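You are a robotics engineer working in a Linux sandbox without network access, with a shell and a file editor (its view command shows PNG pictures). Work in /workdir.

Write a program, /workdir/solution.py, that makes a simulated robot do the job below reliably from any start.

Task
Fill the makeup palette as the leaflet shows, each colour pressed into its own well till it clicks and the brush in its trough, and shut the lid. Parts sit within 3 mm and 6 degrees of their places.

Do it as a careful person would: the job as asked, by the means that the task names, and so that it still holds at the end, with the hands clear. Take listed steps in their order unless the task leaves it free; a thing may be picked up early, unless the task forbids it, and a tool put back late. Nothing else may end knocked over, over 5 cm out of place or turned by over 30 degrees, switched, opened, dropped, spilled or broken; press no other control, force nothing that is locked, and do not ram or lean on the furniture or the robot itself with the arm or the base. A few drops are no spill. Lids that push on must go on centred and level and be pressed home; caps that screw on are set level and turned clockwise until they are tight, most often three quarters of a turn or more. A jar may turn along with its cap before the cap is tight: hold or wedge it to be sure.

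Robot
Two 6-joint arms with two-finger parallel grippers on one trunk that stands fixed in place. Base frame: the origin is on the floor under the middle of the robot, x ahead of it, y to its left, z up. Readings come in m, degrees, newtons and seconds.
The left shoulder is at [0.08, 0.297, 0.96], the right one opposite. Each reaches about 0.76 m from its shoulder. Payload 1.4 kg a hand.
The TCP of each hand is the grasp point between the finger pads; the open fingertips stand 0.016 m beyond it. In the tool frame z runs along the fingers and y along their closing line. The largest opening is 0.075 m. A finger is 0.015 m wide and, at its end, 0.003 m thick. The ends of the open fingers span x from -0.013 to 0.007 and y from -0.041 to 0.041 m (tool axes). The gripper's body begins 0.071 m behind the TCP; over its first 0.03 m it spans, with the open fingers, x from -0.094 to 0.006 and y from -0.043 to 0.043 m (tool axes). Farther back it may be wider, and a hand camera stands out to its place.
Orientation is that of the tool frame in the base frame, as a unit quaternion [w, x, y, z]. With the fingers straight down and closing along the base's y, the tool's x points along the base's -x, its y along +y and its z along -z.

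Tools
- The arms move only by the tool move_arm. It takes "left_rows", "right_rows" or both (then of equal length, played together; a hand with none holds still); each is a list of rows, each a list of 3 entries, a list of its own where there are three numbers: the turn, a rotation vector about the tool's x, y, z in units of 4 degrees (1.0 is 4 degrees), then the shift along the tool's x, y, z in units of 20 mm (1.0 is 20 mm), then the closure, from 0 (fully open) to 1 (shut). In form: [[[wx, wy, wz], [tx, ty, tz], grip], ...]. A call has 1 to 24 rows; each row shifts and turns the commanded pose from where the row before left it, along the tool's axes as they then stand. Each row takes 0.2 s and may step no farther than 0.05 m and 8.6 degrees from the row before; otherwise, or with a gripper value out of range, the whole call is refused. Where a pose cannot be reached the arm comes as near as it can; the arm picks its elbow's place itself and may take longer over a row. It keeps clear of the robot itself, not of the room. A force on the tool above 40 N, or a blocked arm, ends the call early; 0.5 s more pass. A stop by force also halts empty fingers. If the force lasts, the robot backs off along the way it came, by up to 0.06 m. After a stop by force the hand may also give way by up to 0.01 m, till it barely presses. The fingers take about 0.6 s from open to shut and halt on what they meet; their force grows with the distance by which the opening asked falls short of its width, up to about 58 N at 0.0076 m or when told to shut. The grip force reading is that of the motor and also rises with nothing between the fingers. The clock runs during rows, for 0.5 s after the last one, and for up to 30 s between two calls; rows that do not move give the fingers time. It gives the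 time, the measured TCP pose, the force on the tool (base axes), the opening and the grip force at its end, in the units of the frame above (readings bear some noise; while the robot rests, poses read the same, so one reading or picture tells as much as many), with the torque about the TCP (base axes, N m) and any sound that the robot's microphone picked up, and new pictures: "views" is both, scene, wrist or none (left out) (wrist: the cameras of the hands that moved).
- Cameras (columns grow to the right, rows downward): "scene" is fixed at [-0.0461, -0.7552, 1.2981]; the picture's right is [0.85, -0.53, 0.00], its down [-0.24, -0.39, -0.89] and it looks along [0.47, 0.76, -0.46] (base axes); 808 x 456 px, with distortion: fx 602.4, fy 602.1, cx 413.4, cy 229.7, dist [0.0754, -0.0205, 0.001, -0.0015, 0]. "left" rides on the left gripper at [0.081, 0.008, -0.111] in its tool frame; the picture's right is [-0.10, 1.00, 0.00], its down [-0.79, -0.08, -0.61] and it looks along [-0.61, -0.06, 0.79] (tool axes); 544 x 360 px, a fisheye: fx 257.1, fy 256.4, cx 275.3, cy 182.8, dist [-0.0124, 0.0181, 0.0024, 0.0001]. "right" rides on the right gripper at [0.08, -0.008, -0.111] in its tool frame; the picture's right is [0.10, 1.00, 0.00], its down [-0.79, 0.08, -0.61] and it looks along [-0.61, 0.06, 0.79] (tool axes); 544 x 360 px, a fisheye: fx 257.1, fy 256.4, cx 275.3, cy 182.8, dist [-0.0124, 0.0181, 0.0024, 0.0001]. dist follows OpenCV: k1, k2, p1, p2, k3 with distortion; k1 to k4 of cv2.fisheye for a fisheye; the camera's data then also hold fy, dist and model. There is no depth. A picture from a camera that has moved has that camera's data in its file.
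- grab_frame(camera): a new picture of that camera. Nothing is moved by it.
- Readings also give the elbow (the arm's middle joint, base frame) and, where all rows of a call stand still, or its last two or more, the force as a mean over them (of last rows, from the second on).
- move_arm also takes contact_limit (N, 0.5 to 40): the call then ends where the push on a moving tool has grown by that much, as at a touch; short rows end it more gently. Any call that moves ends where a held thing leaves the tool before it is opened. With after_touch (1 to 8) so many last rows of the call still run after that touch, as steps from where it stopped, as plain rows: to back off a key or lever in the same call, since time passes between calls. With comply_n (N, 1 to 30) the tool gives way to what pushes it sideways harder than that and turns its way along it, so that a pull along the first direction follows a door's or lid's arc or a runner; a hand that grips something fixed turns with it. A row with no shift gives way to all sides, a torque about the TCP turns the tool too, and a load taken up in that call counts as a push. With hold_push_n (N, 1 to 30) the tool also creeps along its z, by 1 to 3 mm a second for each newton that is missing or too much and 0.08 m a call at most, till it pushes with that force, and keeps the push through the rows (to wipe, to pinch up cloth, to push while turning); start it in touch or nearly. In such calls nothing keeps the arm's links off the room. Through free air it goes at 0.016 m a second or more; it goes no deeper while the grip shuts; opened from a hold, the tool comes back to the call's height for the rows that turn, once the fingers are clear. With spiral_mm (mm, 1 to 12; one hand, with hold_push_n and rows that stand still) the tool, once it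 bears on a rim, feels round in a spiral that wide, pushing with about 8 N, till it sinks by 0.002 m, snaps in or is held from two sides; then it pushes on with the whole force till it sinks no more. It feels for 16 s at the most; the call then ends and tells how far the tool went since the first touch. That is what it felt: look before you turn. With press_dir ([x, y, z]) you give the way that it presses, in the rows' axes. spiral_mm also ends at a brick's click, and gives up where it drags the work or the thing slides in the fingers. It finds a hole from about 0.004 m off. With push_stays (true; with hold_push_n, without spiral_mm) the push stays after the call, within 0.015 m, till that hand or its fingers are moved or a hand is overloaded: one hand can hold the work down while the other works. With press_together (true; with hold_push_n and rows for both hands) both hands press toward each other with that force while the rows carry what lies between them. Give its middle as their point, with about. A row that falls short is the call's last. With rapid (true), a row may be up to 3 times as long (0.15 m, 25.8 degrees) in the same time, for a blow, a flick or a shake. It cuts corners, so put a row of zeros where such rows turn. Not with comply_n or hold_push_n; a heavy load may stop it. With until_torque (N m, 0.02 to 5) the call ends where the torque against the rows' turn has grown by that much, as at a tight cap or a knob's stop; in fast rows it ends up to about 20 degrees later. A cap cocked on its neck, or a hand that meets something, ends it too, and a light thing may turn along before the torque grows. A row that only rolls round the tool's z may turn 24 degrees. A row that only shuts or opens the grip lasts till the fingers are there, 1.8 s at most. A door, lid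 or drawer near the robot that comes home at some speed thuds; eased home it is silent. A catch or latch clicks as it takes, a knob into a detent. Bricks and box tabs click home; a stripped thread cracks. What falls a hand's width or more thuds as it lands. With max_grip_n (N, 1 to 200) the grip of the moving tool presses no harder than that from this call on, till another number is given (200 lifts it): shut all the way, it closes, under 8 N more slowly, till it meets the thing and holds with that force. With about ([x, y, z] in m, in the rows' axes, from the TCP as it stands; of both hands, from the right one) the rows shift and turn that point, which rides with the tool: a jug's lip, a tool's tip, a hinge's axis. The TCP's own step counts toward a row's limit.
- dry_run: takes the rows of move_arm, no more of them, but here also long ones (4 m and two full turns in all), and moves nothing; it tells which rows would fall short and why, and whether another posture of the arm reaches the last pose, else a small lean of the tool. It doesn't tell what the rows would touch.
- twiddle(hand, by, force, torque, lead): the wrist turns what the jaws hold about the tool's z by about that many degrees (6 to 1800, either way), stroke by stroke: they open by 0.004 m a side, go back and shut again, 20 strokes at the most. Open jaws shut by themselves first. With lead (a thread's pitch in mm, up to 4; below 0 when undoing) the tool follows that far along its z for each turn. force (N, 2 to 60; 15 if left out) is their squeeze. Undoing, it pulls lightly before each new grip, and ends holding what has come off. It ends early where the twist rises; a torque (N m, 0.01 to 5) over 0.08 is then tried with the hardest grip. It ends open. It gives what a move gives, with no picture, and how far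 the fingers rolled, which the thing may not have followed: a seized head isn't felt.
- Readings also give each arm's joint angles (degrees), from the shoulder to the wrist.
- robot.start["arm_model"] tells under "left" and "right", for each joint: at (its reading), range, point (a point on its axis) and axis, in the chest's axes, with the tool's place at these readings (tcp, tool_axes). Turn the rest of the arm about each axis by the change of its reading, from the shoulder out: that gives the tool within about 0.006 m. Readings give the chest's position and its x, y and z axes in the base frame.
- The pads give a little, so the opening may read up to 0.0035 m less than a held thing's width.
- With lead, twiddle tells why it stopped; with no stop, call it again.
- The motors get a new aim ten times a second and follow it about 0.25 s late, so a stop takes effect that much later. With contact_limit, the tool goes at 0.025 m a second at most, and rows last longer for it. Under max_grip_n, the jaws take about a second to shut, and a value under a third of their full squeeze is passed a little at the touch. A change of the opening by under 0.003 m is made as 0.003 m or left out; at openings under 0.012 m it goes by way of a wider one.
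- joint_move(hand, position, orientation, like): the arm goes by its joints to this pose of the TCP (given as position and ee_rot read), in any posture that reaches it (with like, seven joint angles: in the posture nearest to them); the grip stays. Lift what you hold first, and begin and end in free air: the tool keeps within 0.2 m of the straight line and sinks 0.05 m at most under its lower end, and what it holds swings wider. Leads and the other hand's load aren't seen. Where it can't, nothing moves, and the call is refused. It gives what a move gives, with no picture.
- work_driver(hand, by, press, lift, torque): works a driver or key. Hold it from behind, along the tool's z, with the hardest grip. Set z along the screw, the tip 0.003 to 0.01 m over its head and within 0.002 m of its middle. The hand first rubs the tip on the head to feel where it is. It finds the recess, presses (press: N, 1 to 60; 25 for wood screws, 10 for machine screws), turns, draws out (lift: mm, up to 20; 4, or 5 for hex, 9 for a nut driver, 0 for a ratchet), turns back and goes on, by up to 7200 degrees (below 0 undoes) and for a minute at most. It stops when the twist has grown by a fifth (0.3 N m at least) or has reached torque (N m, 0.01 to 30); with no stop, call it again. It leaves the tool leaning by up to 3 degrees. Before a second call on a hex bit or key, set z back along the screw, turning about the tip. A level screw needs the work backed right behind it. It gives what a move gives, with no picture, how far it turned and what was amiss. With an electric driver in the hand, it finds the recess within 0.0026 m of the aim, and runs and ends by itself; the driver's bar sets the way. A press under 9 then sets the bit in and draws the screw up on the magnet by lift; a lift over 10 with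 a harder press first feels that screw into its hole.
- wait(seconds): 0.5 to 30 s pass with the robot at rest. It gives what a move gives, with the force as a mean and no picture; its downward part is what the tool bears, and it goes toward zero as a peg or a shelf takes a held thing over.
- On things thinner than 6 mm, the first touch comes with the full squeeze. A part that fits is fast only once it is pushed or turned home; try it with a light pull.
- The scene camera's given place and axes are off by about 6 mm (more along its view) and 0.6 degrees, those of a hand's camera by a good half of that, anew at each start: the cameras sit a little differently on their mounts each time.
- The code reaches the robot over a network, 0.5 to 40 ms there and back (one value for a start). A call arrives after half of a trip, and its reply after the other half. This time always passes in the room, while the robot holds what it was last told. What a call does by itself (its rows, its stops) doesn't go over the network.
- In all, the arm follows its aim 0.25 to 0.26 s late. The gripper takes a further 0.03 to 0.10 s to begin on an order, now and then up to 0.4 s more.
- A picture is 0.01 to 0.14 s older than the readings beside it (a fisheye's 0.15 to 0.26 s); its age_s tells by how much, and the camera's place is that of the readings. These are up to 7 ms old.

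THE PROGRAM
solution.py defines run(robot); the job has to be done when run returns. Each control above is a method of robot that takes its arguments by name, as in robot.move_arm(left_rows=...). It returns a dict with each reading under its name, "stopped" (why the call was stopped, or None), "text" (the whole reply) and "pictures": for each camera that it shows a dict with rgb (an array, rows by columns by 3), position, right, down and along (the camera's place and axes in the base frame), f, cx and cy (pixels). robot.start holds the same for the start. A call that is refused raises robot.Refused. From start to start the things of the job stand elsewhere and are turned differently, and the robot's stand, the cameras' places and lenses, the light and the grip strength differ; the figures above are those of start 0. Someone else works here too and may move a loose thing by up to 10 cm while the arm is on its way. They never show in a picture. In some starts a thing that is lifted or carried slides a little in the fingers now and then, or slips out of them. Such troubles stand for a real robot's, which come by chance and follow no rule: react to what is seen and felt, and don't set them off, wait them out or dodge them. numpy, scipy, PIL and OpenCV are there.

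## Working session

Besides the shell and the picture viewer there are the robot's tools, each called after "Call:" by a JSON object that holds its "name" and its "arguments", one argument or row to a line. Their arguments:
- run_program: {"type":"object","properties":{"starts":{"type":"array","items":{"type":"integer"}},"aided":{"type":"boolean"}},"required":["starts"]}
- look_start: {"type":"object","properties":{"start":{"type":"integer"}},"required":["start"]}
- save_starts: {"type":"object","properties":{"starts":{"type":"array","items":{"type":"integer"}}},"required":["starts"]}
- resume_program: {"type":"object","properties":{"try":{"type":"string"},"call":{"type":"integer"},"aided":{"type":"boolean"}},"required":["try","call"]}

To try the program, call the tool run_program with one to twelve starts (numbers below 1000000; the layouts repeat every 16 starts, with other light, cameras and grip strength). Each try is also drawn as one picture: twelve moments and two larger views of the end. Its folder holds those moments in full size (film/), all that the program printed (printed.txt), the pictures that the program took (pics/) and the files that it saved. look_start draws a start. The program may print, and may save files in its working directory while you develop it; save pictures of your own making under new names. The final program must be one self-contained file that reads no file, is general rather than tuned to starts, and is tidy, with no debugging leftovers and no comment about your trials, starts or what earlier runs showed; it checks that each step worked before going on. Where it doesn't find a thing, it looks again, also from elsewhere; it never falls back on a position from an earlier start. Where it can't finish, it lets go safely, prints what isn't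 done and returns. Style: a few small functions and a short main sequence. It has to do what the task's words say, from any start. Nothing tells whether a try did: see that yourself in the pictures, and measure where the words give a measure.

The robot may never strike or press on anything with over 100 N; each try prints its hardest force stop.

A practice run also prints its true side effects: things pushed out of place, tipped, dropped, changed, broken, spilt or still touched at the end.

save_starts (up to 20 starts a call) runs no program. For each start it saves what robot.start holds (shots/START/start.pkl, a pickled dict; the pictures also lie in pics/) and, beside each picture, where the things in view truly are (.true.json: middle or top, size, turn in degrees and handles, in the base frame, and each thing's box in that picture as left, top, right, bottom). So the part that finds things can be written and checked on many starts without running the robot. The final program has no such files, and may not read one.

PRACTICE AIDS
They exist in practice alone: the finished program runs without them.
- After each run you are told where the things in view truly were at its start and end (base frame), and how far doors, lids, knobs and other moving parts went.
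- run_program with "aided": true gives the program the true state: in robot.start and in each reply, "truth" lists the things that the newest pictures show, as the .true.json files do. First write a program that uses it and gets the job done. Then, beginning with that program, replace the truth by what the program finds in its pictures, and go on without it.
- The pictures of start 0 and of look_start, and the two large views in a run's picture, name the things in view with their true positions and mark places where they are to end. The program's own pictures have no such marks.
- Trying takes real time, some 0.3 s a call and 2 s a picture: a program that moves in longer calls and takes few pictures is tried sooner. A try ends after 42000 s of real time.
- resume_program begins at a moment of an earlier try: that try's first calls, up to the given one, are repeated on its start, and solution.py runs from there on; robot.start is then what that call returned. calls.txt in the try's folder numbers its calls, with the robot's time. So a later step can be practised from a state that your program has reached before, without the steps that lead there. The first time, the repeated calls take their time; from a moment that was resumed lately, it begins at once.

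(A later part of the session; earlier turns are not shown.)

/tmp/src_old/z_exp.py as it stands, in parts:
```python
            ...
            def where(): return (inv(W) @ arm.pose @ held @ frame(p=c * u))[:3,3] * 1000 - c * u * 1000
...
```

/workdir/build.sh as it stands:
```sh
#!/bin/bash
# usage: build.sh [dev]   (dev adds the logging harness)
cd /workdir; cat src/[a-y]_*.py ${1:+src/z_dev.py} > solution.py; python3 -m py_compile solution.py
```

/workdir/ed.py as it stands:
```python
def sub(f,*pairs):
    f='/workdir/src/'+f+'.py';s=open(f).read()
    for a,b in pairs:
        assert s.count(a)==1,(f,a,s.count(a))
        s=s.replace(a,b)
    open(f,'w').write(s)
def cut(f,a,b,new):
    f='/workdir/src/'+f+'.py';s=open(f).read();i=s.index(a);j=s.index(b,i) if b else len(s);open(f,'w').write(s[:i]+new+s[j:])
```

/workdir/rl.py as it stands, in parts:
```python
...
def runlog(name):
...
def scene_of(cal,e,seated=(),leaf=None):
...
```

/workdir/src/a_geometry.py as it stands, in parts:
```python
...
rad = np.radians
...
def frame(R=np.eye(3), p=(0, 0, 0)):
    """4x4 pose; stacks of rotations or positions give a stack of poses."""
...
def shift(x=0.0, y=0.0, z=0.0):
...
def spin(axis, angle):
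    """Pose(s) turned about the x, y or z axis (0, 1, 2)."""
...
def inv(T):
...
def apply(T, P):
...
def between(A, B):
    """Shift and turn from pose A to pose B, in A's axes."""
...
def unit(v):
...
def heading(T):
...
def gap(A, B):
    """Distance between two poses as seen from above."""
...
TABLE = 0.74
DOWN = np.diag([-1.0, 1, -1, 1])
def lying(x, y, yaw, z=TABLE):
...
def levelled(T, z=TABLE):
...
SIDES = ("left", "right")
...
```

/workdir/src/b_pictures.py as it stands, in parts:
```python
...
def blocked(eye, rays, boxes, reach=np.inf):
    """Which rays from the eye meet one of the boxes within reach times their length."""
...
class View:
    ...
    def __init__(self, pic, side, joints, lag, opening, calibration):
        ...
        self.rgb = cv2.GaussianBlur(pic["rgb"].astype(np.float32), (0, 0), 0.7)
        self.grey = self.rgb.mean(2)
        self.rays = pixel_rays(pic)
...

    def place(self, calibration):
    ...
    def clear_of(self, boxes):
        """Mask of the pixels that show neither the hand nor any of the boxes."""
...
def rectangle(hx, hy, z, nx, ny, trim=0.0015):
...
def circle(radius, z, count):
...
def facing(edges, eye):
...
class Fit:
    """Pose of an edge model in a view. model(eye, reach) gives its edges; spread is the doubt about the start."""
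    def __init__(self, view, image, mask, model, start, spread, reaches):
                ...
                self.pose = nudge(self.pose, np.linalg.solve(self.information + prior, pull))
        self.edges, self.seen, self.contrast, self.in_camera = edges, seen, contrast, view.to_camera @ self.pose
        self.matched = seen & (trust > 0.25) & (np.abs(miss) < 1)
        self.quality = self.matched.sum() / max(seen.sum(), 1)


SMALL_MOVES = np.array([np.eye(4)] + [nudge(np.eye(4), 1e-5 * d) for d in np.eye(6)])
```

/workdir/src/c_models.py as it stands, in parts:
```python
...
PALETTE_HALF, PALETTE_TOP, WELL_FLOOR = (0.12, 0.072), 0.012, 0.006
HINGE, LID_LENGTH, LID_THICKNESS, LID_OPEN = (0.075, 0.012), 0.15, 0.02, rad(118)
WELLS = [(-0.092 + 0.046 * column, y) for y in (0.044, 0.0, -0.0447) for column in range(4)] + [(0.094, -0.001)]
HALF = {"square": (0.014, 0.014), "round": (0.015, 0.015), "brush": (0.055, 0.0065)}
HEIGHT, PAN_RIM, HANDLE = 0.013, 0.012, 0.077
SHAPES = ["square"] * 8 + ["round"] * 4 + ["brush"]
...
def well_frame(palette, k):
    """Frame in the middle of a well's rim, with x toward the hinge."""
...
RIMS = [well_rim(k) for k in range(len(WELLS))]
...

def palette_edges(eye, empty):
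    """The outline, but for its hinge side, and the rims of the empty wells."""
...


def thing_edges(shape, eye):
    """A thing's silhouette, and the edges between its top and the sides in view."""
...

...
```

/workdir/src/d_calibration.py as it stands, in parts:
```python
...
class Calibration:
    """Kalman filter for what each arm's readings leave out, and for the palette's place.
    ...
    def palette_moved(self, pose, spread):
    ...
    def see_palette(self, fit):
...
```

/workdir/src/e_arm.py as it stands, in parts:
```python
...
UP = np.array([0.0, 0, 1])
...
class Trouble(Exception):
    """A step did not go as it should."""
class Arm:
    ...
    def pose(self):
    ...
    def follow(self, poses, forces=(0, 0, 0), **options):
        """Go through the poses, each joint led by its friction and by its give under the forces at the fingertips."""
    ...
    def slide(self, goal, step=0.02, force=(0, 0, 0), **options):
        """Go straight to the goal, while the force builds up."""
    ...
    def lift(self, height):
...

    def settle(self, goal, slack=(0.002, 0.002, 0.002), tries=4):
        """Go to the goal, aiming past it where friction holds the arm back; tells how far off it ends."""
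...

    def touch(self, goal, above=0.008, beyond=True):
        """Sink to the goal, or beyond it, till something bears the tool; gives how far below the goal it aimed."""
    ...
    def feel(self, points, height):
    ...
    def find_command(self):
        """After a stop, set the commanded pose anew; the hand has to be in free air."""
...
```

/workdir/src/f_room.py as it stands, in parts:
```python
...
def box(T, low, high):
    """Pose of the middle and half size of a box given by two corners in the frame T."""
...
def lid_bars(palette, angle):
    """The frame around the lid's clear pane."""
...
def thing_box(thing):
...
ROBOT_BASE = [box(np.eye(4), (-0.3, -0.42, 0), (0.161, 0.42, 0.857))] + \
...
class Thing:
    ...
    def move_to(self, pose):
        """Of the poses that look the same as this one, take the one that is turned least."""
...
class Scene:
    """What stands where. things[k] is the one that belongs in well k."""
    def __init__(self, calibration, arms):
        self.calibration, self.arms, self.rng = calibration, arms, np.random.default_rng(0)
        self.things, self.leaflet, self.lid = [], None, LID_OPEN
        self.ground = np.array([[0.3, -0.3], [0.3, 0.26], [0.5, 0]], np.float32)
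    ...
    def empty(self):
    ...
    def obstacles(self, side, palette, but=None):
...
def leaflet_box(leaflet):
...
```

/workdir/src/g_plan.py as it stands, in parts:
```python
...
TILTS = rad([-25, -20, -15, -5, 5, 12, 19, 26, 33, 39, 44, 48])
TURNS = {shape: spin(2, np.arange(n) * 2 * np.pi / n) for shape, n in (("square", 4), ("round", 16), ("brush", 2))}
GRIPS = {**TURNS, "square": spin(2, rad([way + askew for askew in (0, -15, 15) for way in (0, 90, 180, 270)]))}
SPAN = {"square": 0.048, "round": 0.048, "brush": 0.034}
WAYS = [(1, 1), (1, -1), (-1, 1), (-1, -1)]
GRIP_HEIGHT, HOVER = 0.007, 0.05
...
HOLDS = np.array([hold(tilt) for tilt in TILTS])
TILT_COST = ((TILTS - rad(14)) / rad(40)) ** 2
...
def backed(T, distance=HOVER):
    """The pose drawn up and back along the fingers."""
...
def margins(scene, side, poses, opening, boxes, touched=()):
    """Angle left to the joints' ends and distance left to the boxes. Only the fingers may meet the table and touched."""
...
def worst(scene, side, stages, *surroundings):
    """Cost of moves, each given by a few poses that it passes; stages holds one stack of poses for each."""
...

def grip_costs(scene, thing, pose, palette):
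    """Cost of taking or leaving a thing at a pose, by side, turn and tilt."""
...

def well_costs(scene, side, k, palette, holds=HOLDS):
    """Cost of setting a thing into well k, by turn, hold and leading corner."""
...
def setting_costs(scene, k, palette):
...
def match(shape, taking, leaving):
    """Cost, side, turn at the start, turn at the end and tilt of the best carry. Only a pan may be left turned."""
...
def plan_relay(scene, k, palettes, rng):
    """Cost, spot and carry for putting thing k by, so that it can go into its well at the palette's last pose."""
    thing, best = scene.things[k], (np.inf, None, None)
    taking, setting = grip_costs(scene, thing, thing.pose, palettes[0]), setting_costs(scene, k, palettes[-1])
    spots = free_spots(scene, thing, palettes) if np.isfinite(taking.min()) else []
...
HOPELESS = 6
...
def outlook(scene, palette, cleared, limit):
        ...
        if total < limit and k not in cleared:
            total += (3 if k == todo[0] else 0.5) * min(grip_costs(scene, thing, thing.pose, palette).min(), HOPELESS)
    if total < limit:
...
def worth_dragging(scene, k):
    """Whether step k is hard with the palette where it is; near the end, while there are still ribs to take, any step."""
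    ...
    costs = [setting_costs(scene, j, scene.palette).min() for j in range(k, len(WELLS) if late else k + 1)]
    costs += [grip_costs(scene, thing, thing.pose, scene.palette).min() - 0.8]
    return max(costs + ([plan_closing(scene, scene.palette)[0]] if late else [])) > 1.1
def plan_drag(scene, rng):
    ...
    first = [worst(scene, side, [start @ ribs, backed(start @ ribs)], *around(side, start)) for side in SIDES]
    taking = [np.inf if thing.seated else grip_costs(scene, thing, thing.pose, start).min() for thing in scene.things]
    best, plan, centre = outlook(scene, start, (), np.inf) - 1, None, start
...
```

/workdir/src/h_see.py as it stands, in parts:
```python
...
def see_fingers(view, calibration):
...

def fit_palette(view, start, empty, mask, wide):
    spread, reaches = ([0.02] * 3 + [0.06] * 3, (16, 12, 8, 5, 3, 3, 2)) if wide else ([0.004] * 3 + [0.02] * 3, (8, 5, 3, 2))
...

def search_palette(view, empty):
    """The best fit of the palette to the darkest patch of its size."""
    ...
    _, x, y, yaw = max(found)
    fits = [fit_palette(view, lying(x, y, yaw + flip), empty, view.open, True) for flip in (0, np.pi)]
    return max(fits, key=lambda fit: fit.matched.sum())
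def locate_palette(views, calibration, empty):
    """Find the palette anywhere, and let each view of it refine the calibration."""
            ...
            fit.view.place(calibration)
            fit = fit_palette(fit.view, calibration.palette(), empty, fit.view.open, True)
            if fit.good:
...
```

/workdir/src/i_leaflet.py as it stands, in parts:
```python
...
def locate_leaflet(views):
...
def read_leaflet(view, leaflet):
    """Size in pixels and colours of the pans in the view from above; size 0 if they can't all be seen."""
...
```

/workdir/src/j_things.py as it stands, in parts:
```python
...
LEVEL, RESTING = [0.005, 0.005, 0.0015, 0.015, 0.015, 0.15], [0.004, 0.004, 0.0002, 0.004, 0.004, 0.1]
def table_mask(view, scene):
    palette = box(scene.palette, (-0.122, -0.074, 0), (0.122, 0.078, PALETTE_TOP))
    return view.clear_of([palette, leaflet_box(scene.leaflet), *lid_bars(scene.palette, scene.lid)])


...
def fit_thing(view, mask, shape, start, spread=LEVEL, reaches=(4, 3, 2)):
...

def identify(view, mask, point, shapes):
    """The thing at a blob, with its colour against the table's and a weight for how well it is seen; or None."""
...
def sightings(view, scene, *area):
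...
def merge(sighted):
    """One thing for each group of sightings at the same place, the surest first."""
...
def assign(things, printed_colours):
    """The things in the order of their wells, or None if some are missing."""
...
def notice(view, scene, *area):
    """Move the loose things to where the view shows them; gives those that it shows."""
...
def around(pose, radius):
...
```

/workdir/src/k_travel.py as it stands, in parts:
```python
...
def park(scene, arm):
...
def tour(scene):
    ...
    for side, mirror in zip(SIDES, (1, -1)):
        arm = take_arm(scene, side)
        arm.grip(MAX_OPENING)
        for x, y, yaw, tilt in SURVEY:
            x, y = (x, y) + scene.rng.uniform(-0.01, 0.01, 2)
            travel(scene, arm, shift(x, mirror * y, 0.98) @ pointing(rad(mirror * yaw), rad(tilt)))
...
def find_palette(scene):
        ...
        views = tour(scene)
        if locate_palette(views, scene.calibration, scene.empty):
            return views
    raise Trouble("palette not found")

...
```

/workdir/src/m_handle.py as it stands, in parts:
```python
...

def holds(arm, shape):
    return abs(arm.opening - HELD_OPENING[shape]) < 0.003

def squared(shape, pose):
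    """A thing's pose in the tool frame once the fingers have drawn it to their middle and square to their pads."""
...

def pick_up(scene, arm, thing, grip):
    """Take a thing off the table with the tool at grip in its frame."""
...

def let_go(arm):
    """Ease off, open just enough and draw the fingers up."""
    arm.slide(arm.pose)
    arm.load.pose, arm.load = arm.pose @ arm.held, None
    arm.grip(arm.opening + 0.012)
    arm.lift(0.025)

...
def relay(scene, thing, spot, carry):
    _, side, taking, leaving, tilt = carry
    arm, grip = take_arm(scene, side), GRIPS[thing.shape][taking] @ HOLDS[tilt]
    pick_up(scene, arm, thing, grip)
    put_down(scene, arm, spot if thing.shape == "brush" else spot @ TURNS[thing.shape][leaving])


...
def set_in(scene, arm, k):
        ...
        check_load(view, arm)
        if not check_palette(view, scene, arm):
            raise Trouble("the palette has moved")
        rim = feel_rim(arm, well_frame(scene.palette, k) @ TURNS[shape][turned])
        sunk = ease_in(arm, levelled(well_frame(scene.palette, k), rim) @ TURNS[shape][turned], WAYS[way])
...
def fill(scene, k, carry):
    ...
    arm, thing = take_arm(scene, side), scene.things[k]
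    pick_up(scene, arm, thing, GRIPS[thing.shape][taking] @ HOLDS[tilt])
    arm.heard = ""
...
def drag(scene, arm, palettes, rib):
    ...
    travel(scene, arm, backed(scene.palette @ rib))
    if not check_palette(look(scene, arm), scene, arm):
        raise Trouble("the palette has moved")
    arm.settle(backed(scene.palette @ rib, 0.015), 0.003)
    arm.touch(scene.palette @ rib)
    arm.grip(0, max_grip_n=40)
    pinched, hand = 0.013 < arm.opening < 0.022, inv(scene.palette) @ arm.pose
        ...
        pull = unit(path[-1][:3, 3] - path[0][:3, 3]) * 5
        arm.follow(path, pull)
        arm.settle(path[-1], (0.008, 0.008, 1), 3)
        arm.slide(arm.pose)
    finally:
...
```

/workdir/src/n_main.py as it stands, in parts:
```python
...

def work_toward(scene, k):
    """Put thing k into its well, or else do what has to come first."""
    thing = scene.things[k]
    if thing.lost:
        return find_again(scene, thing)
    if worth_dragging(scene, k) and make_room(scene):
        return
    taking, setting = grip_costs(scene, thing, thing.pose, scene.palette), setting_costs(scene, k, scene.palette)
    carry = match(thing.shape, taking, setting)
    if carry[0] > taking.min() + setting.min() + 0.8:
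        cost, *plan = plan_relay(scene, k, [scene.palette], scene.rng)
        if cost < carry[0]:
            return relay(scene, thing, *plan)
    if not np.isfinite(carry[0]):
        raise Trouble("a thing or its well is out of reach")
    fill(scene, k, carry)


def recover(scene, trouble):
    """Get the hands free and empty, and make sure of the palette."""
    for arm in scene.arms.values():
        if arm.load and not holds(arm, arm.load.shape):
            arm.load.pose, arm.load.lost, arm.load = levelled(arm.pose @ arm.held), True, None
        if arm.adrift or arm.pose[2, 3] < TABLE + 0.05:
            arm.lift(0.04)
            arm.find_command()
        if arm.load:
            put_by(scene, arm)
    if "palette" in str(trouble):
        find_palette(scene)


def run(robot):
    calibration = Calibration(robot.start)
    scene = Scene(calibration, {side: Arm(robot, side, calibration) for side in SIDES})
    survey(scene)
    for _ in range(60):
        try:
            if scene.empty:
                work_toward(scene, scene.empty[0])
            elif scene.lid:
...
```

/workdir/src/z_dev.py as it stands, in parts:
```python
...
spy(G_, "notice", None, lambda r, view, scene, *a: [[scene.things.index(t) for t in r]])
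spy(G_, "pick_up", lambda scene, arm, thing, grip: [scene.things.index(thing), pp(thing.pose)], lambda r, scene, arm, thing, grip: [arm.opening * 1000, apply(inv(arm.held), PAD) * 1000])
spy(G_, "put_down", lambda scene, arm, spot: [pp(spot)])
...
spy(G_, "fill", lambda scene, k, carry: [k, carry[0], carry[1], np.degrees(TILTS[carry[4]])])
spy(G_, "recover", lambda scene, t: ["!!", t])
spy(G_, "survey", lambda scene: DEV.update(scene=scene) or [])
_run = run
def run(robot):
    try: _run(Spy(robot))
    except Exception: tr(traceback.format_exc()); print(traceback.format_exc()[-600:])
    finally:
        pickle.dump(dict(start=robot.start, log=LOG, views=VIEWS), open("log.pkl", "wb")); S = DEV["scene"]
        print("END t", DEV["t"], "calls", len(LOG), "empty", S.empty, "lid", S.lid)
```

View /workdir/v/a.png

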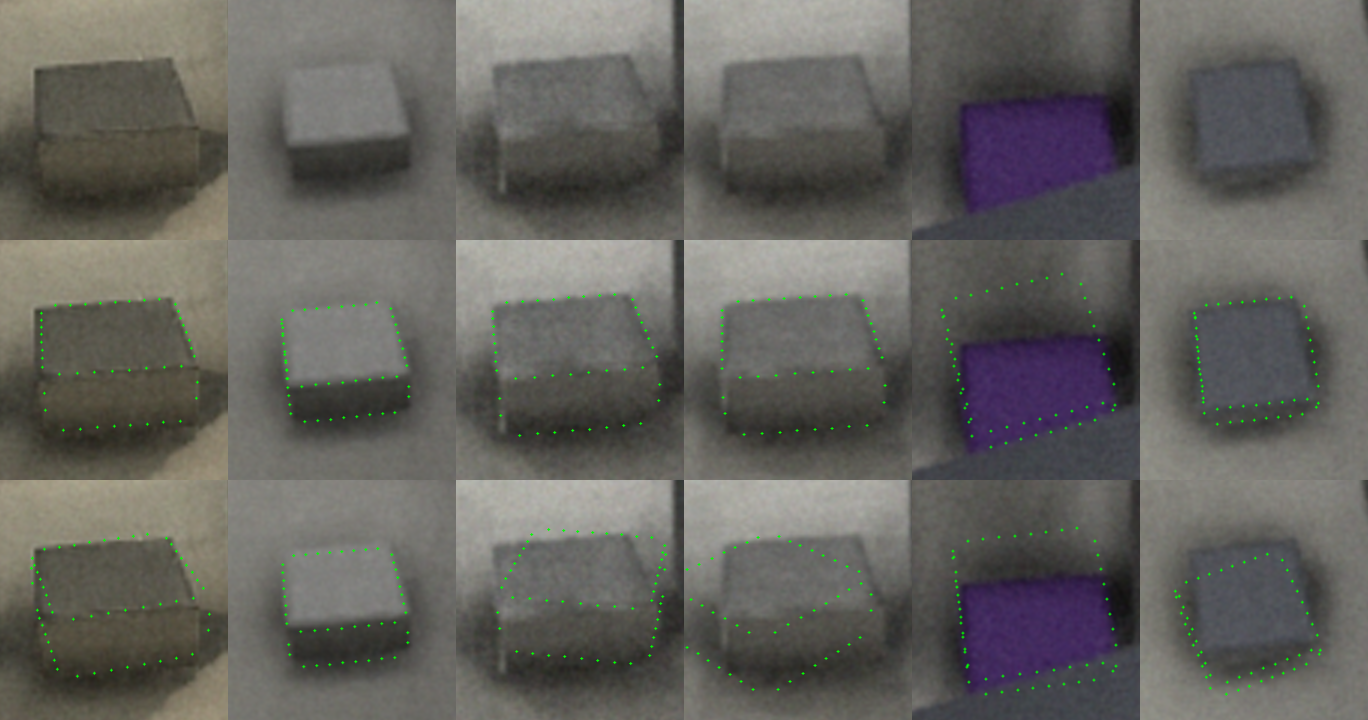

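```bash
cd /workdir && cat > t2.py <<'E'
from t1 import *
S=world(1,np.random.default_rng(0))
for t in S.things:
    if t.pose[0,3]<.2: print(t.shape,pp(t.pose),t.pose[:2,3])
th=[t for t in S.things if t.shape=='square' and t.pose[0,3]<.2][0]
for y in (0,.05,.12,.2,.3):
  for x in (.18,.185,.19,.2):
    out=[]
    for yaw in (0,15,30,45,60,75):
        th.pose=lying(x,y,rad(yaw));S2=S.things;S.things=[th]
        c=grip_costs(S,th,th.pose,S.palette);S.things=S2
        i=np.unravel_index(c.argmin(),c.shape);out.append('%.1f/%3d'%(c.min(),np.degrees(TILTS[i[2]])))
    print(y,x,*out)
th.pose=lying(.185,.049,rad(34))
G=th.pose@GRIPS['square'][:,None]@HOLDS
for P in (G,backed(G)):
    r,f=margins(S,'left',P,.048,S.obstacles('left',S.palette,th))
    k=np.argsort(-f.max(1))[:3]
    for j in k: print(np.degrees(heading(G[j,0]@DOWN)).round(),np.degrees(r[j,:6]).round(),(f[j,:6]*1000).round())
E
python3 t2.py; cat old/z_probe.py | head -40
```

```text
square (0.19,0.05,-146) [0.19 0.05]
round (0.19,-0.20,90) [ 0.19 -0.2 ]
0 0.18 1.0/-14 1.7/-14 inf/-25 inf/-25 inf/-25 1.7/-14
0 0.185 0.8/-14 1.1/-14 1.8/-14 inf/-25 1.8/-14 1.1/-14
0 0.19 0.8/-14 0.8/-14 1.5/-14 inf/-25 1.5/-14 0.8/-14
0 0.2 0.8/-14 0.8/-14 0.8/-14 0.9/-14 0.8/-14 0.8/-14
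0.05 0.18 1.0/-14 1.7/-14 inf/-25 inf/-25 inf/-25 1.7/-14
0.05 0.185 0.8/-14 1.1/-14 1.8/-14 inf/-25 1.8/-14 1.1/-14
0.05 0.19 0.8/-14 0.8/-14 1.5/-14 inf/-25 1.5/-14 0.8/-14
0.05 0.2 0.8/-14 0.8/-14 0.8/-14 0.9/-14 0.8/-14 0.8/-14
0.12 0.18 1.0/-14 1.7/-14 inf/-25 inf/-25 inf/-25 1.7/-14
0.12 0.185 0.8/-14 1.1/-14 1.8/-14 inf/-25 1.8/-14 1.1/-14
0.12 0.19 0.8/-14 0.8/-14 1.5/-14 inf/-25 1.5/-14 0.8/-14
0.12 0.2 0.8/-14 0.8/-14 0.8/-14 0.9/-14 0.8/-14 0.8/-14
0.2 0.18 1.0/-14 1.7/-14 inf/-25 inf/-25 inf/-25 1.7/-14
0.2 0.185 0.8/-14 1.1/-14 1.8/-14 inf/-25 1.8/-14 1.1/-14
0.2 0.19 0.8/-14 0.8/-14 1.5/-14 inf/-25 1.5/-14 0.8/-14
0.2 0.2 0.8/-14 0.8/-14 0.8/-14 0.9/-14 0.8/-14 0.8/-14
0.3 0.18 1.2/-20 1.9/-20 inf/-25 inf/-25 inf/-25 1.9/-20
0.3 0.185 0.9/-20 1.3/-20 2.0/-20 inf/-25 2.0/-20 1.3/-20
0.3 0.19 0.9/-20 0.9/-14 1.6/-14 inf/-25 1.6/-14 0.9/-14
0.3 0.2 0.8/-14 0.8/-14 0.8/-14 0.9/-14 0.8/-14 0.8/-14
19.0 [50. 48. 46. 41. 35. 31.] [  5.   5.   5.   2. -12. -24.]
34.0 [40. 36. 33. 27. 21. 16.] [ -1.  -1.  -2.  -8. -18. -26.]
-41.0 [26. 32. 38. 40. 39. 36.] [ -3.  -4.  -5. -12. -21. -28.]
19.0 [40. 42. 45. 42. 35. 30.] [ 12.  11.   9.   4.  -7. -16.]
34.0 [41. 38. 34. 27. 20. 15.] [  5.   4.   2.  -5. -15. -19.]
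-41.0 [17. 23. 29. 41. 39. 37.] [  2.   1.  -1.  -9. -18. -19.]
def run(robot):
    r = robot.start
    R = read_pose(r, "left")[:3,:3]
    for i in range(12):
        d = R.T @ np.array([0.002, -0.001, -0.006])
        r = robot.move_arm(left_rows=[[[0,0,0], (d/.02).tolist(), 1]] + [[[0,0,0],[0,0,0],1]]*2, views="wrist")
        print(r["left_position"], r.get("left_mean force"), r["stopped"], {k: v for k, v in r.items() if not k.startswith(("left", "right", "chest", "head")) and k not in ("text","t","stopped","truth","pictures")}, [(x["centre"], x["foot_top_z"]) for x in r["truth"] if "pan" in x["name"] and x["centre"][2] > .748 or x["name"]=="makeup palette"])
        if r["stopped"]: break
```

```bash
cd /workdir && cat > /tmp/e.py <<'E'
import sys; sys.path.insert(0,'/workdir')
from ed import *
cut('e_arm','    def settle(','    def touch(','''    def settle(self, goal, slack, tries):
        """Go to the goal, aiming past it after falling short and short of it after overshooting; gives the miss."""
        lead, miss = np.zeros(3), goal[:3, 3] - self.pose[:3, 3]
        for _ in range(tries):
            self.slide(frame(p=lead) @ goal, 0.008)
            before, miss = miss, goal[:3, 3] - self.pose[:3, 3]
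            if (np.abs(miss) < slack).all():
                break
            lead = np.where(before * miss > 0, lead.clip(*np.sort([0 * miss, 9 * miss], 0)) + 0.4 * miss, -0.3 * miss)
        return miss

''')
sub('b_pictures',('''        self.quality = self.matched.sum() / max(seen.sum(), 1)
''','''        self.quality = self.matched.sum() / max(seen.sum(), 1)
        self.merit = np.sqrt(contrast[self.matched].clip(0, 0.15)).sum() / max(seen.sum(), 1)
'''))
sub('b_pictures',('self.edges, self.seen, self.contrast, self.in_camera = edges, seen, contrast, view.to_camera @ self.pose','self.edges, self.seen, self.in_camera = edges, seen, view.to_camera @ self.pose'),
('self.grey = self.rgb.mean(2)','self.grey = self.rgb.max(2)'))
cut('c_models','def palette_edges(','def thing_edges(','''def seat(k):
    """Pose, on the palette, of the thing in well k."""
    return well_frame(np.eye(4), k) @ shift(z=WELL_FLOOR - PALETTE_TOP)


def palette_edges(eye, empty, inner):
    """The outline but for its hinge side; with inner also the empty wells' rims and the far edges of the pans."""
    outline = rectangle(0.1192, 0.0715, PALETTE_TOP, 46, 28, 0.003)
    outline[facing(outline, eye), 2] = 0
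    parts, full = [outline[outline[:, 7] < 0.5]] + [RIMS[k] for k in empty if inner], np.setdiff1d(range(12), empty)
    for k in full[:12 * inner]:
        top = rectangle(0.0138, 0.0138, 0, 4, 4) if SHAPES[k] == "square" else circle(0.0148, 0, 16)
        top[:, :3] += (*WELLS[k], WELL_FLOOR + PAN_RIM)
        parts.append(top[~facing(top, eye)] * np.repeat([1, 1, -1], 3))
    edges = np.vstack(parts)
    pans = [(seat(k) @ shift(z=HEIGHT / 2), np.array([0.0135, 0.0135, 0.0055])) for k in full]
    return edges[~blocked(eye, edges[:, :3] - eye, pans, 0.97)]


''')
cut('h_see','def fit_palette(','def search_palette(','''PALETTE_FITS = {"close": ([0.003] * 3 + [0.008, 0.008, 0.015], (5, 3, 2)),
                "near": ([0.008, 0.008, 0.003, 0.008, 0.008, 0.05], (14, 10, 7, 5, 3, 2)),
                "wide": ([0.02] * 3 + [0.06] * 3, (16, 12, 8, 5, 3, 3, 2))}


def fit_palette(view, start, empty, mask, kind="wide"):
    fit = Fit(view, view.grey, mask, lambda eye, reach: palette_edges(eye, empty, reach <= 5), start, *PALETTE_FITS[kind])
    fit.good = fit.quality > 0.62 and fit.matched.sum() > 60
    return fit


def palette_mask(view, scene, arm):
    """The pixels in which the palette can show."""
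    boxes = lid_bars(scene.palette, scene.lid)[:3] + ROBOT_BASE[:1]
    if arm.load:
        hx, hy = np.add(HALF[arm.load.shape], 0.003)
        boxes.append(box(view.tool @ arm.held, (-hx, -hy, -0.002), (hx, hy, HEIGHT + 0.002)))
    return view.clear_of(boxes)


def check_palette(view, scene, arm):
    """Whether the view shows the palette about where it is thought to be; it refines the calibration if so."""
    mask = palette_mask(view, scene, arm)
    fit = max((fit_palette(view, scene.palette, scene.empty, mask, kind) for kind in PALETTE_FITS),
              key=lambda fit: fit.quality)
    for spread in (0, 0.006)[:2 * fit.good]:
        scene.calibration.palette_moved(scene.palette, spread)
        if scene.calibration.see_palette(fit):
            view.place(scene.calibration)
            return True
    return False


''')
sub('h_see',('empty, view.open, True) for flip','empty, view.open) for flip'),('empty, fit.view.open, True)','empty, fit.view.open)'))
sub('j_things',('''    return view.clear_of([palette, leaflet_box(scene.leaflet), *lid_bars(scene.palette, scene.lid)])
''','''    seated = [thing_box(Thing(thing.shape, scene.palette @ seat(k), None)) for k, thing in enumerate(scene.things) if thing.seated]
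    return view.clear_of([palette, leaflet_box(scene.leaflet), ROBOT_BASE[0], *seated, *lid_bars(scene.palette, scene.lid)])
'''),
('def identify(','''def refit(view, mask, shape, pose, spread, radius):
    """The best of the fits begun around a pose, or None if it is poor."""
    steps = np.arange(-radius, radius + 0.001, 0.004)
    fit = max((fit_thing(view, mask, shape, shift(x, y) @ pose, spread) for x in steps for y in steps),
              key=lambda fit: fit.merit * min(fit.seen.mean(), 0.6))
    return fit.pose if fit.quality > 0.6 and fit.seen.mean() > 0.3 else None


def identify('''))
cut('m_handle','def pick_up(','def let_go(','''def hover(scene, arm, thing, grip):
    """Bring the open hand over a thing and make sure that it is still there."""
    planned = thing.pose @ grip
    travel(scene, arm, backed(planned))
    view = look(scene, arm)
    pose = refit(view, table_mask(view, scene), thing.shape, thing.pose, LEVEL, 0.008)
    seen = notice(view, scene, *around(thing.pose, 0.17))
    thing.lost = pose is None and thing not in seen
    if pose is not None:
        thing.move_to(levelled(pose))
    if thing.lost or np.linalg.norm(between(planned, thing.pose @ grip) * [1, 1, 1, 0.07, 0.07, 0.07]) > 0.025:
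        raise Trouble("the thing has moved")


def straddle(scene, arm, thing, grip):
    """Feel for the table on both sides of a thing, look again and rise to the height for gripping."""
    arm.settle(backed(thing.pose @ grip, 0.02), 0.004, 2)
    arm.touch(shift(z=-GRIP_HEIGHT) @ thing.pose @ grip)
    if apply(arm.pose, arm.fingertips)[:, 2].min() > TABLE + 0.009:
        raise Trouble("a finger has landed on something")
    arm.feel(arm.fingertips, TABLE)
    view, floor = arm.look(), apply(arm.pose, arm.fingertips)[:, 2].min()
    pose = refit(view, table_mask(view, scene), thing.shape, levelled(thing.pose, floor), RESTING, 0.004)
    thing.move_to(levelled(thing.pose if pose is None else pose, floor))
    if abs(arm.settle(thing.pose @ grip, (0.004, 0.004, 0.0017), 8)[2]) > 0.0025:
        raise Trouble("the fingers are at the wrong height")


def pick_up(scene, arm, thing, turn, tilt):
    grip, askew = GRIPS[thing.shape][turn] @ HOLDS[tilt], turn >= len(TURNS[thing.shape])
    arm.grip(SPAN[thing.shape] + ASKEW_SPAN * askew)
    hover(scene, arm, thing, grip)
    straddle(scene, arm, thing, grip)
    held, span = inv(arm.pose) @ thing.pose, arm.opening
    arm.grip(0, max_grip_n=30)
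    if not -0.003 < arm.opening - HELD_OPENING[thing.shape] < (0.014 if askew else 0.002):
        arm.grip(span)
        raise Trouble("the grip has missed")
    arm.load, arm.held = thing, held if askew else squared(thing.shape, held)
    arm.slide(backed(arm.pose, 0.03), 0.01)


''')
cut('m_handle','def holds(','def squared(','')
sub('m_handle',('''    arm, grip = take_arm(scene, side), GRIPS[thing.shape][taking] @ HOLDS[tilt]
    pick_up(scene, arm, thing, grip)
    put_down(scene, arm, spot if thing.shape == "brush" else spot @ TURNS[thing.shape][leaving])
''','''    arm = take_arm(scene, side)
    pick_up(scene, arm, thing, taking, tilt)
    put_down(scene, arm, spot @ GRIPS[thing.shape][leaving] @ inv(GRIPS[thing.shape][taking]))
'''),('pick_up(scene, arm, thing, GRIPS[thing.shape][taking] @ HOLDS[tilt])','pick_up(scene, arm, thing, taking, tilt)'),
('''        arm.follow(path, pull)
        arm.settle(path[-1], (0.008, 0.008, 1), 3)
''','''        arm.follow(path, pull - 3 * UP)
        for _ in range(2):
            miss = (path[-1] - arm.pose)[:3, 3] * [1, 1, 0]
            if np.linalg.norm(miss) > 0.01:
                pull = unit(miss) * (np.linalg.norm(pull) + 2)
                arm.follow([path[-1]] * 2, pull - 3 * UP)
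'''),
('''        arm.follow(path, pull - 3 * UP)
''','''        arm.follow(path, pull - 3 * UP)
'''),
('''        arm.slide(arm.pose)
    finally:
''','''        arm.slide(arm.pose)
    finally:
        scene.palette_lost = True
'''),
('''    if not check_palette(look(scene, arm), scene, arm):
        raise Trouble("the palette has moved")


def shut_lid''','''    need_palette(look(scene, arm), scene, arm)


def shut_lid'''),
('''    if not check_palette(look(scene, arm), scene, arm):
        raise Trouble("the palette has moved")
''','''    need_palette(look(scene, arm), scene, arm)
'''),
('''        if not check_palette(view, scene, arm):
            raise Trouble("the palette has moved")
''','''        need_palette(view, scene, arm)
'''))
sub('h_see',('def search_palette(','''def need_palette(view, scene, arm):
    scene.palette_lost = not check_palette(view, scene, arm)
    if scene.palette_lost:
        raise Trouble("the palette has moved")


def search_palette('''))
sub('f_room',('self.things, self.leaflet, self.lid = [], None, LID_OPEN','self.things, self.leaflet, self.lid, self.palette_lost = [], None, LID_OPEN, True'))
sub('k_travel',('''scene.calibration, scene.empty):
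            return views''','''scene.calibration, scene.empty):
            scene.palette_lost = False
            return views'''))
sub('g_plan',('''GRIPS = {**TURNS, "square": spin(2, rad([way + askew for askew in (0, -15, 15) for way in (0, 90, 180, 270)]))}
SPAN = {"square": 0.048, "round": 0.048, "brush": 0.034}
''','''GRIPS = {**TURNS, "square": spin(2, rad([way + askew for askew in (0, 22.5, 45, 67.5) for way in (0, 90, 180, 270)]))}
SPAN, ASKEW_SPAN = {"square": 0.048, "round": 0.048, "brush": 0.034}, 0.007
'''))
cut('g_plan','def grip_costs(','def well_costs(','''def grip_costs(scene, thing, pose, palette, askew=False):
    """Cost of taking or leaving a thing at a pose, by side, turn and tilt. A grip askew is only good for putting it by."""
    G, squarely = pose @ GRIPS[thing.shape][:, None] @ HOLDS, len(TURNS[thing.shape])
    cost = np.full((len(SIDES),) + G.shape[:2], np.inf)
    for i, side in enumerate(SIDES):
        boxes = scene.obstacles(side, palette, thing)
        cost[i, :squarely] = worst(scene, side, [G[:squarely], backed(G[:squarely])], SPAN[thing.shape], boxes)
        if askew:
            cost[i, squarely:] = 1 + worst(scene, side, [G[squarely:], backed(G[squarely:])],
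                                           SPAN[thing.shape] + ASKEW_SPAN, boxes)
    return cost + TILT_COST


''')
sub('g_plan',('taking, setting = grip_costs(scene, thing, thing.pose, palettes[0]), ','taking, setting = grip_costs(scene, thing, thing.pose, palettes[0], True), '),
('min(grip_costs(scene, thing, thing.pose, palette).min(), HOPELESS)','min(taking_cost(scene, thing, palette), HOPELESS)'),
('costs += [grip_costs(scene, thing, thing.pose, scene.palette).min() - 0.8]','costs += [taking_cost(scene, thing, scene.palette) - 1]'),
('else grip_costs(scene, thing, thing.pose, start).min() for','else taking_cost(scene, thing, start) for'),
('def well_costs(','''def taking_cost(scene, thing, palette):
    cost = grip_costs(scene, thing, thing.pose, palette).min()
    return cost if cost < 1.5 else grip_costs(scene, thing, thing.pose, palette, True).min()


def well_costs('''))
cut('n_main','def work_toward(',None,'''def work_toward(scene, k):
    """Put thing k into its well, or else do what has to come first."""
    thing = scene.things[k]
    if thing.lost:
        return find_again(scene, thing)
    if worth_dragging(scene, k) and make_room(scene):
        return
    taking, setting = grip_costs(scene, thing, thing.pose, scene.palette), setting_costs(scene, k, scene.palette)
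    carry = match(thing.shape, taking, setting)
    if carry[0] > taking_cost(scene, thing, scene.palette) + setting.min() + 0.8:
        cost, *plan = plan_relay(scene, k, [scene.palette], scene.rng)
        if cost < carry[0]:
            return relay(scene, thing, *plan)
    if not np.isfinite(carry[0]):
        thing.lost = True
        raise Trouble("a thing or its well is out of reach")
    fill(scene, k, carry)


def free_hands(scene):
    """Get both hands empty and into free air."""
    for arm in scene.arms.values():
        if arm.load and arm.opening < HELD_OPENING[arm.load.shape] - 0.004:
            arm.load.pose, arm.load.lost, arm.load = levelled(arm.pose @ arm.held), True, None
        if arm.adrift or arm.pose[2, 3] < TABLE + 0.05:
            arm.lift(0.04)
            arm.find_command()
        if arm.load:
            put_by(scene, arm)


def next_step(scene):
    free_hands(scene)
    if not scene.things:
        survey(scene)
    elif scene.palette_lost:
        find_palette(scene)
    elif scene.empty:
        work_toward(scene, scene.empty[0])
    else:
        shut_lid(scene)


def run(robot):
    calibration = Calibration(robot.start)
    scene = Scene(calibration, {side: Arm(robot, side, calibration) for side in SIDES})
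    tries = np.zeros(len(WELLS) + 1)
    while scene.lid and tries.max() < 14:
        tries[len(scene.empty)] += 1
        try:
            next_step(scene)
        except (Trouble, robot.Refused) as trouble:
            print("Trouble:", trouble)
    for arm in scene.arms.values():
        park(scene, arm)
''')
sub('z_dev',('''spy(G_, "pick_up", lambda scene, arm, thing, grip: [scene.things.index(thing), pp(thing.pose)], lambda r, scene, arm, thing, grip:''','''spy(G_, "pick_up", lambda scene, arm, thing, turn, tilt: [scene.things.index(thing), pp(thing.pose), turn], lambda r, scene, arm, thing, *a:'''),
('''spy(G_, "recover", lambda scene, t: ["!!", t])
''','''spy(G_, "refit", None, lambda r, *a: [r is not None])
_print = print
def print(*a): tr("!!", *a)
'''),('print(traceback.format_exc()[-600:])','_print(traceback.format_exc()[-600:])'),('print("END t"','_print("END t"'))
E
python3 /tmp/e.py && cat > t2.py <<'E'
from rl import *
for run in ('021_start16','021_start18','021_start20'):
    d,cal,view=runlog(run);out=[]
    for i,e in enumerate(d['views']):
        if not e['shape']: continue
        v,e=view(i);P=[t for t in e['truth'] if t['name']=='makeup palette']
        if not P or gap(v.tool,lying(*P[0]['centre'][:2],0))>.14: continue
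        n=sum('pan' in t['name'] and .751<t['centre'][2]<.754 for t in e['truth'])
        S,a=scene_of(cal,e,range(n))
        if v.opening>.02: see_fingers(v,cal)
        m=palette_mask(v,S,a);fs=[fit_palette(v,S.palette,S.empty,m,k) for k in PALETTE_FITS]
        ok=check_palette(v,S,a)
        out.append('%d:'%n+'/'.join('%d'%(f.quality*100) for f in fs)+'(%d)s%d'%(fs[0].matched.sum(),cal.surprise)+'' if ok else 'NO')
    print(*out)
E
python3 t2.py
```

```text
0:90/90/90(278)s0 1:88/89/88(267)s4 2:85/86/85(228)s7 3:86/87/86(193)s2 4:90/90/90(308)s5 5:92/92/92(309)s8 6:91/92/93(279)s6 7:87/87/87(264)s2 NO 8:88/88/88(229)s1 9:90/90/90(221)s5 10:88/89/89(205)s0 11:89/89/88(195)s2 12:95/95/44(180)s0 12:94/94/46(186)s1 12:94/79/48(184)s2 12:92/84/47(184)s1 12:93/93/45(185)s3
0:85/85/85(276)s0 1:85/85/84(268)s5 2:77/77/78(221)s5 3:82/81/81(203)s4 4:90/89/90(309)s7 5:89/90/89(300)s4 6:81/83/82(265)s4 7:87/87/86(263)s0 8:88/88/88(231)s4 9:83/83/83(205)s0 10:89/88/88(210)s1 11:84/85/85(178)s1 12:85/96/43(158)s4 12:97/97/43(175)s0 12:97/74/42(177)s1
0:89/89/89(269)s0 1:87/87/88(242)s0 2:84/83/84(234)s1 3:89/89/89(206)s3 4:88/88/88(300)s2 5:88/87/88(292)s2 6:91/91/91(289)s4 7:83/85/85(68)s3 8:87/87/87(232)s4 9:87/87/87(214)s2 10:83/83/83(182)s1 11:90/90/90(172)s3 12:96/96/96(185)s6
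```

```bash
cd /workdir && cat > /tmp/e.py <<'E'
import sys; sys.path.insert(0,'/workdir')
from ed import *
sub('h_see',('"near": ([0.008, 0.008, 0.003, 0.008, 0.008, 0.05], (14, 10, 7, 5, 3, 2))','"level": ([0.015, 0.015, 0.003, 0.008, 0.008, 0.06], (16, 12, 8, 5, 3, 3, 2))'),
('for kind in PALETTE_FITS),','for kind in ("close", "level")),'),
('empty, view.open) for flip in (0, np.pi)]','empty, view.open, kind)\n            for flip in (0, np.pi) for kind in ("level", "wide")]'),
('empty, fit.view.open)','empty, fit.view.open, "wide")'),('kind="wide"','kind'))
E
python3 /tmp/e.py; cat sv.py; cat t3.py | head -40
```

```text
from lay import *
import sys
def load(s):
    f=glob.glob(f'runs/019_start{s}/log.pkl') or glob.glob(f'runs/004_start{s}/log.pkl')
    d=pickle.load(open(f[0],'rb'));cal=Calibration(d['start']);V=[];TR={}
    for e in d['log']:
        if e['o'].get('pictures') and e.get('tag','survey') in('survey','leaflet'):
            sd=e['side'];q=inverse(sd,read_pose(e['o'],sd));lag=np.tanh((inverse(sd,e['cmd'])-q)/.002)
            V.append(View(e['o']['pictures'][sd],sd,q,lag,e['o'][sd+'_opening'],cal));see_fingers(V[-1],cal)
            for t in e['o'].get('truth',[]): TR[(t['name'],tuple(t['centre']))]=t
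    for t in truth(s%16): TR[(t['name'],tuple(t['centre']))]=t
    return cal,V,list(TR.values())
STARTS=(16,17,18,19,20,22,37,39,41,42,44,45,46,47)
if __name__=='__main__':
  for s in STARTS:
    t0=time.time();cal,V,TR=load(s);ok=locate_palette(V,cal,range(13));t=[t for t in TR if t['name']=='makeup palette'][0];P=cal.palette()
    print(s,ok,((P[:2,3]-t['centre'][:2])*1000).round(0),'%.1f'%np.degrees(wrap(heading(P)-rad(t['yaw']))),'%.0fs'%(time.time()-t0))
    pickle.dump((cal,V,TR),open(f'/tmp/sv{s}.pkl','wb'))
from rl import *
d,cal,view=runlog('020');ims=[]
for i in range(11,33,3):
    v,e=view(i);tip=apply(v.tool,PAD);t=min([t for t in e['truth'] if 'pan' in t['name']],key=lambda t:np.linalg.norm(t['centre']-tip))
    T=lying(*t['centre'][:2],rad(t['yaw']));im=bgr(v,4);im[~cv2.resize(v.open.astype(np.uint8),None,fx=4,fy=4,interpolation=0).astype(bool)]//=2
    sc,T0=scan(v,v.open,'square',T[:3,3])
    f=fit_thing(v,v.open,'square',T0,reaches=(10,7,5,3,2));draw(v,f.pose,f.edges,f.matched,im,4)
    E=finger_edges(v.opening);draw(v,v.tool,E,None,im,4)
    g=fit_thing(v,v.open,'square',f.pose,[.005,.005,.01,.1,.1,.1],(3,2))
    print(i,'%.2f'%f.quality,(f.pose[:3,3]-T[:3,3])*1000,'free',(g.pose[:3,3]-T[:3,3])*1000,'pad in thing',(apply(levelled(v.tool@DOWN,0)[:3,:3].T@np.eye(3,4)@np.eye(4) if 0 else np.eye(4),tip)-f.pose[:3,3])*1000,'tips z %.1f'%((apply(v.tool,[(x,0,.016) for x in(-.001,.007)])[:,2].min()-TABLE)*1000));ims.append(crop(im,v.project(apply(T,[(0,0,.0065)]))[0],110,90,4))
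grid(ims,4)
```

```bash
cd /workdir && cat > t3.py <<'E'
# offline survey regression
from sv import *
for s in map(int,sys.argv[1:]):
    t0=time.time();cal,V,TR=load(s);ok=locate_palette(V,cal,range(13));t=[t for t in TR if t['name']=='makeup palette'][0];P=cal.palette()
    S=Scene(cal,{});S.leaflet=locate_leaflet(V);size,col=max((read_leaflet(v,S.leaflet) for v in V),key=lambda r:r[0])
    things=merge([t for v in V for t in sightings(v,S)])
    T=[t for t in TR if 'pan' in t['name'] or 'brush' in t['name']]
    near=lambda th:min(np.linalg.norm(th.pose[:2,3]-t['centre'][:2]) for t in T)<.03
    w=sorted(th.weight for th in things if near(th));f=[th.weight for th in things if not near(th)]
    A=assign([t for t in things if t.weight>.3],col)
    print(s,ok,((P[:2,3]-t['centre'][:2])*1000).round(0),'size %.1f'%size,len(w),'true min',np.round(w[:3],2),'false max',np.round(f[:2],2),A is not None and ''.join(t.shape[0] for t in A),'%.0fs'%(time.time()-t0),flush=True)
E
export OMP_NUM_THREADS=1 OPENBLAS_NUM_THREADS=1; python3 t3.py 16 17 18 19 20 22 37 > /tmp/o1 & python3 t3.py 39 41 42 44 45 46 47 >/tmp/o2; wait; cat /tmp/o1 /tmp/o2
```

```text
16 True [ 5. -2.] size 8.3 13 true min [0.97 1.17 1.38] false max [0.23 0.19] ssssssssrrrrb 10s
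17 True [-1. -1.] size 8.2 13 true min [0.32 0.46 1.06] false max [] ssssssssrrrrb 10s
18 True [-1. -3.] size 8.1 13 true min [1.54 1.64 1.85] false max [0.23 0.1 ] ssssssssrrrrb 10s
19 True [ 4. -0.] size 8.1 13 true min [0.74 1.   1.17] false max [0.32] ssssssssrrrrb 11s
20 True [-7. -6.] size 8.2 13 true min [0.54 0.95 1.21] false max [0.15] ssssssssrrrrb 10s
22 True [2. 3.] size 8.1 13 true min [0.57 0.9  1.48] false max [0.15 0.13] ssssssssrrrrb 11s
37 True [ 2. -2.] size 5.8 13 true min [0.8 1.2 1.5] false max [0.35 0.34] ssssssssrrrrb 11s
39 True [-1. -2.] size 4.8 13 true min [0.68 0.73 1.18] false max [0.3  0.16] ssssssssrrrrb 12s
41 True [-3. -8.] size 7.1 13 true min [0.29 0.48 1.3 ] false max [0.27 0.14] False 12s
42 True [8. 4.] size 7.2 12 true min [0.56 0.77 1.19] false max [0.17 0.09] False 12s
44 True [12. -5.] size 6.2 13 true min [0.31 0.31 0.64] false max [0.14 0.12] ssssssssrrrrb 12s
45 True [2. 3.] size 4.2 14 true min [0.06 1.29 1.4 ] false max [0.2  0.18] ssssssssrrrrb 12s
46 True [6. 6.] size 4.9 13 true min [0.47 1.04 1.39] false max [0.17 0.17] ssssssssrrrrb 12s
47 True [11.  2.] size 6.6 13 true min [1.11 1.17 1.53] false max [0.27 0.21] ssssssssrrrrb 11s
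```

```bash
cd /workdir && ./build.sh dev
```

```text
(no output)
```

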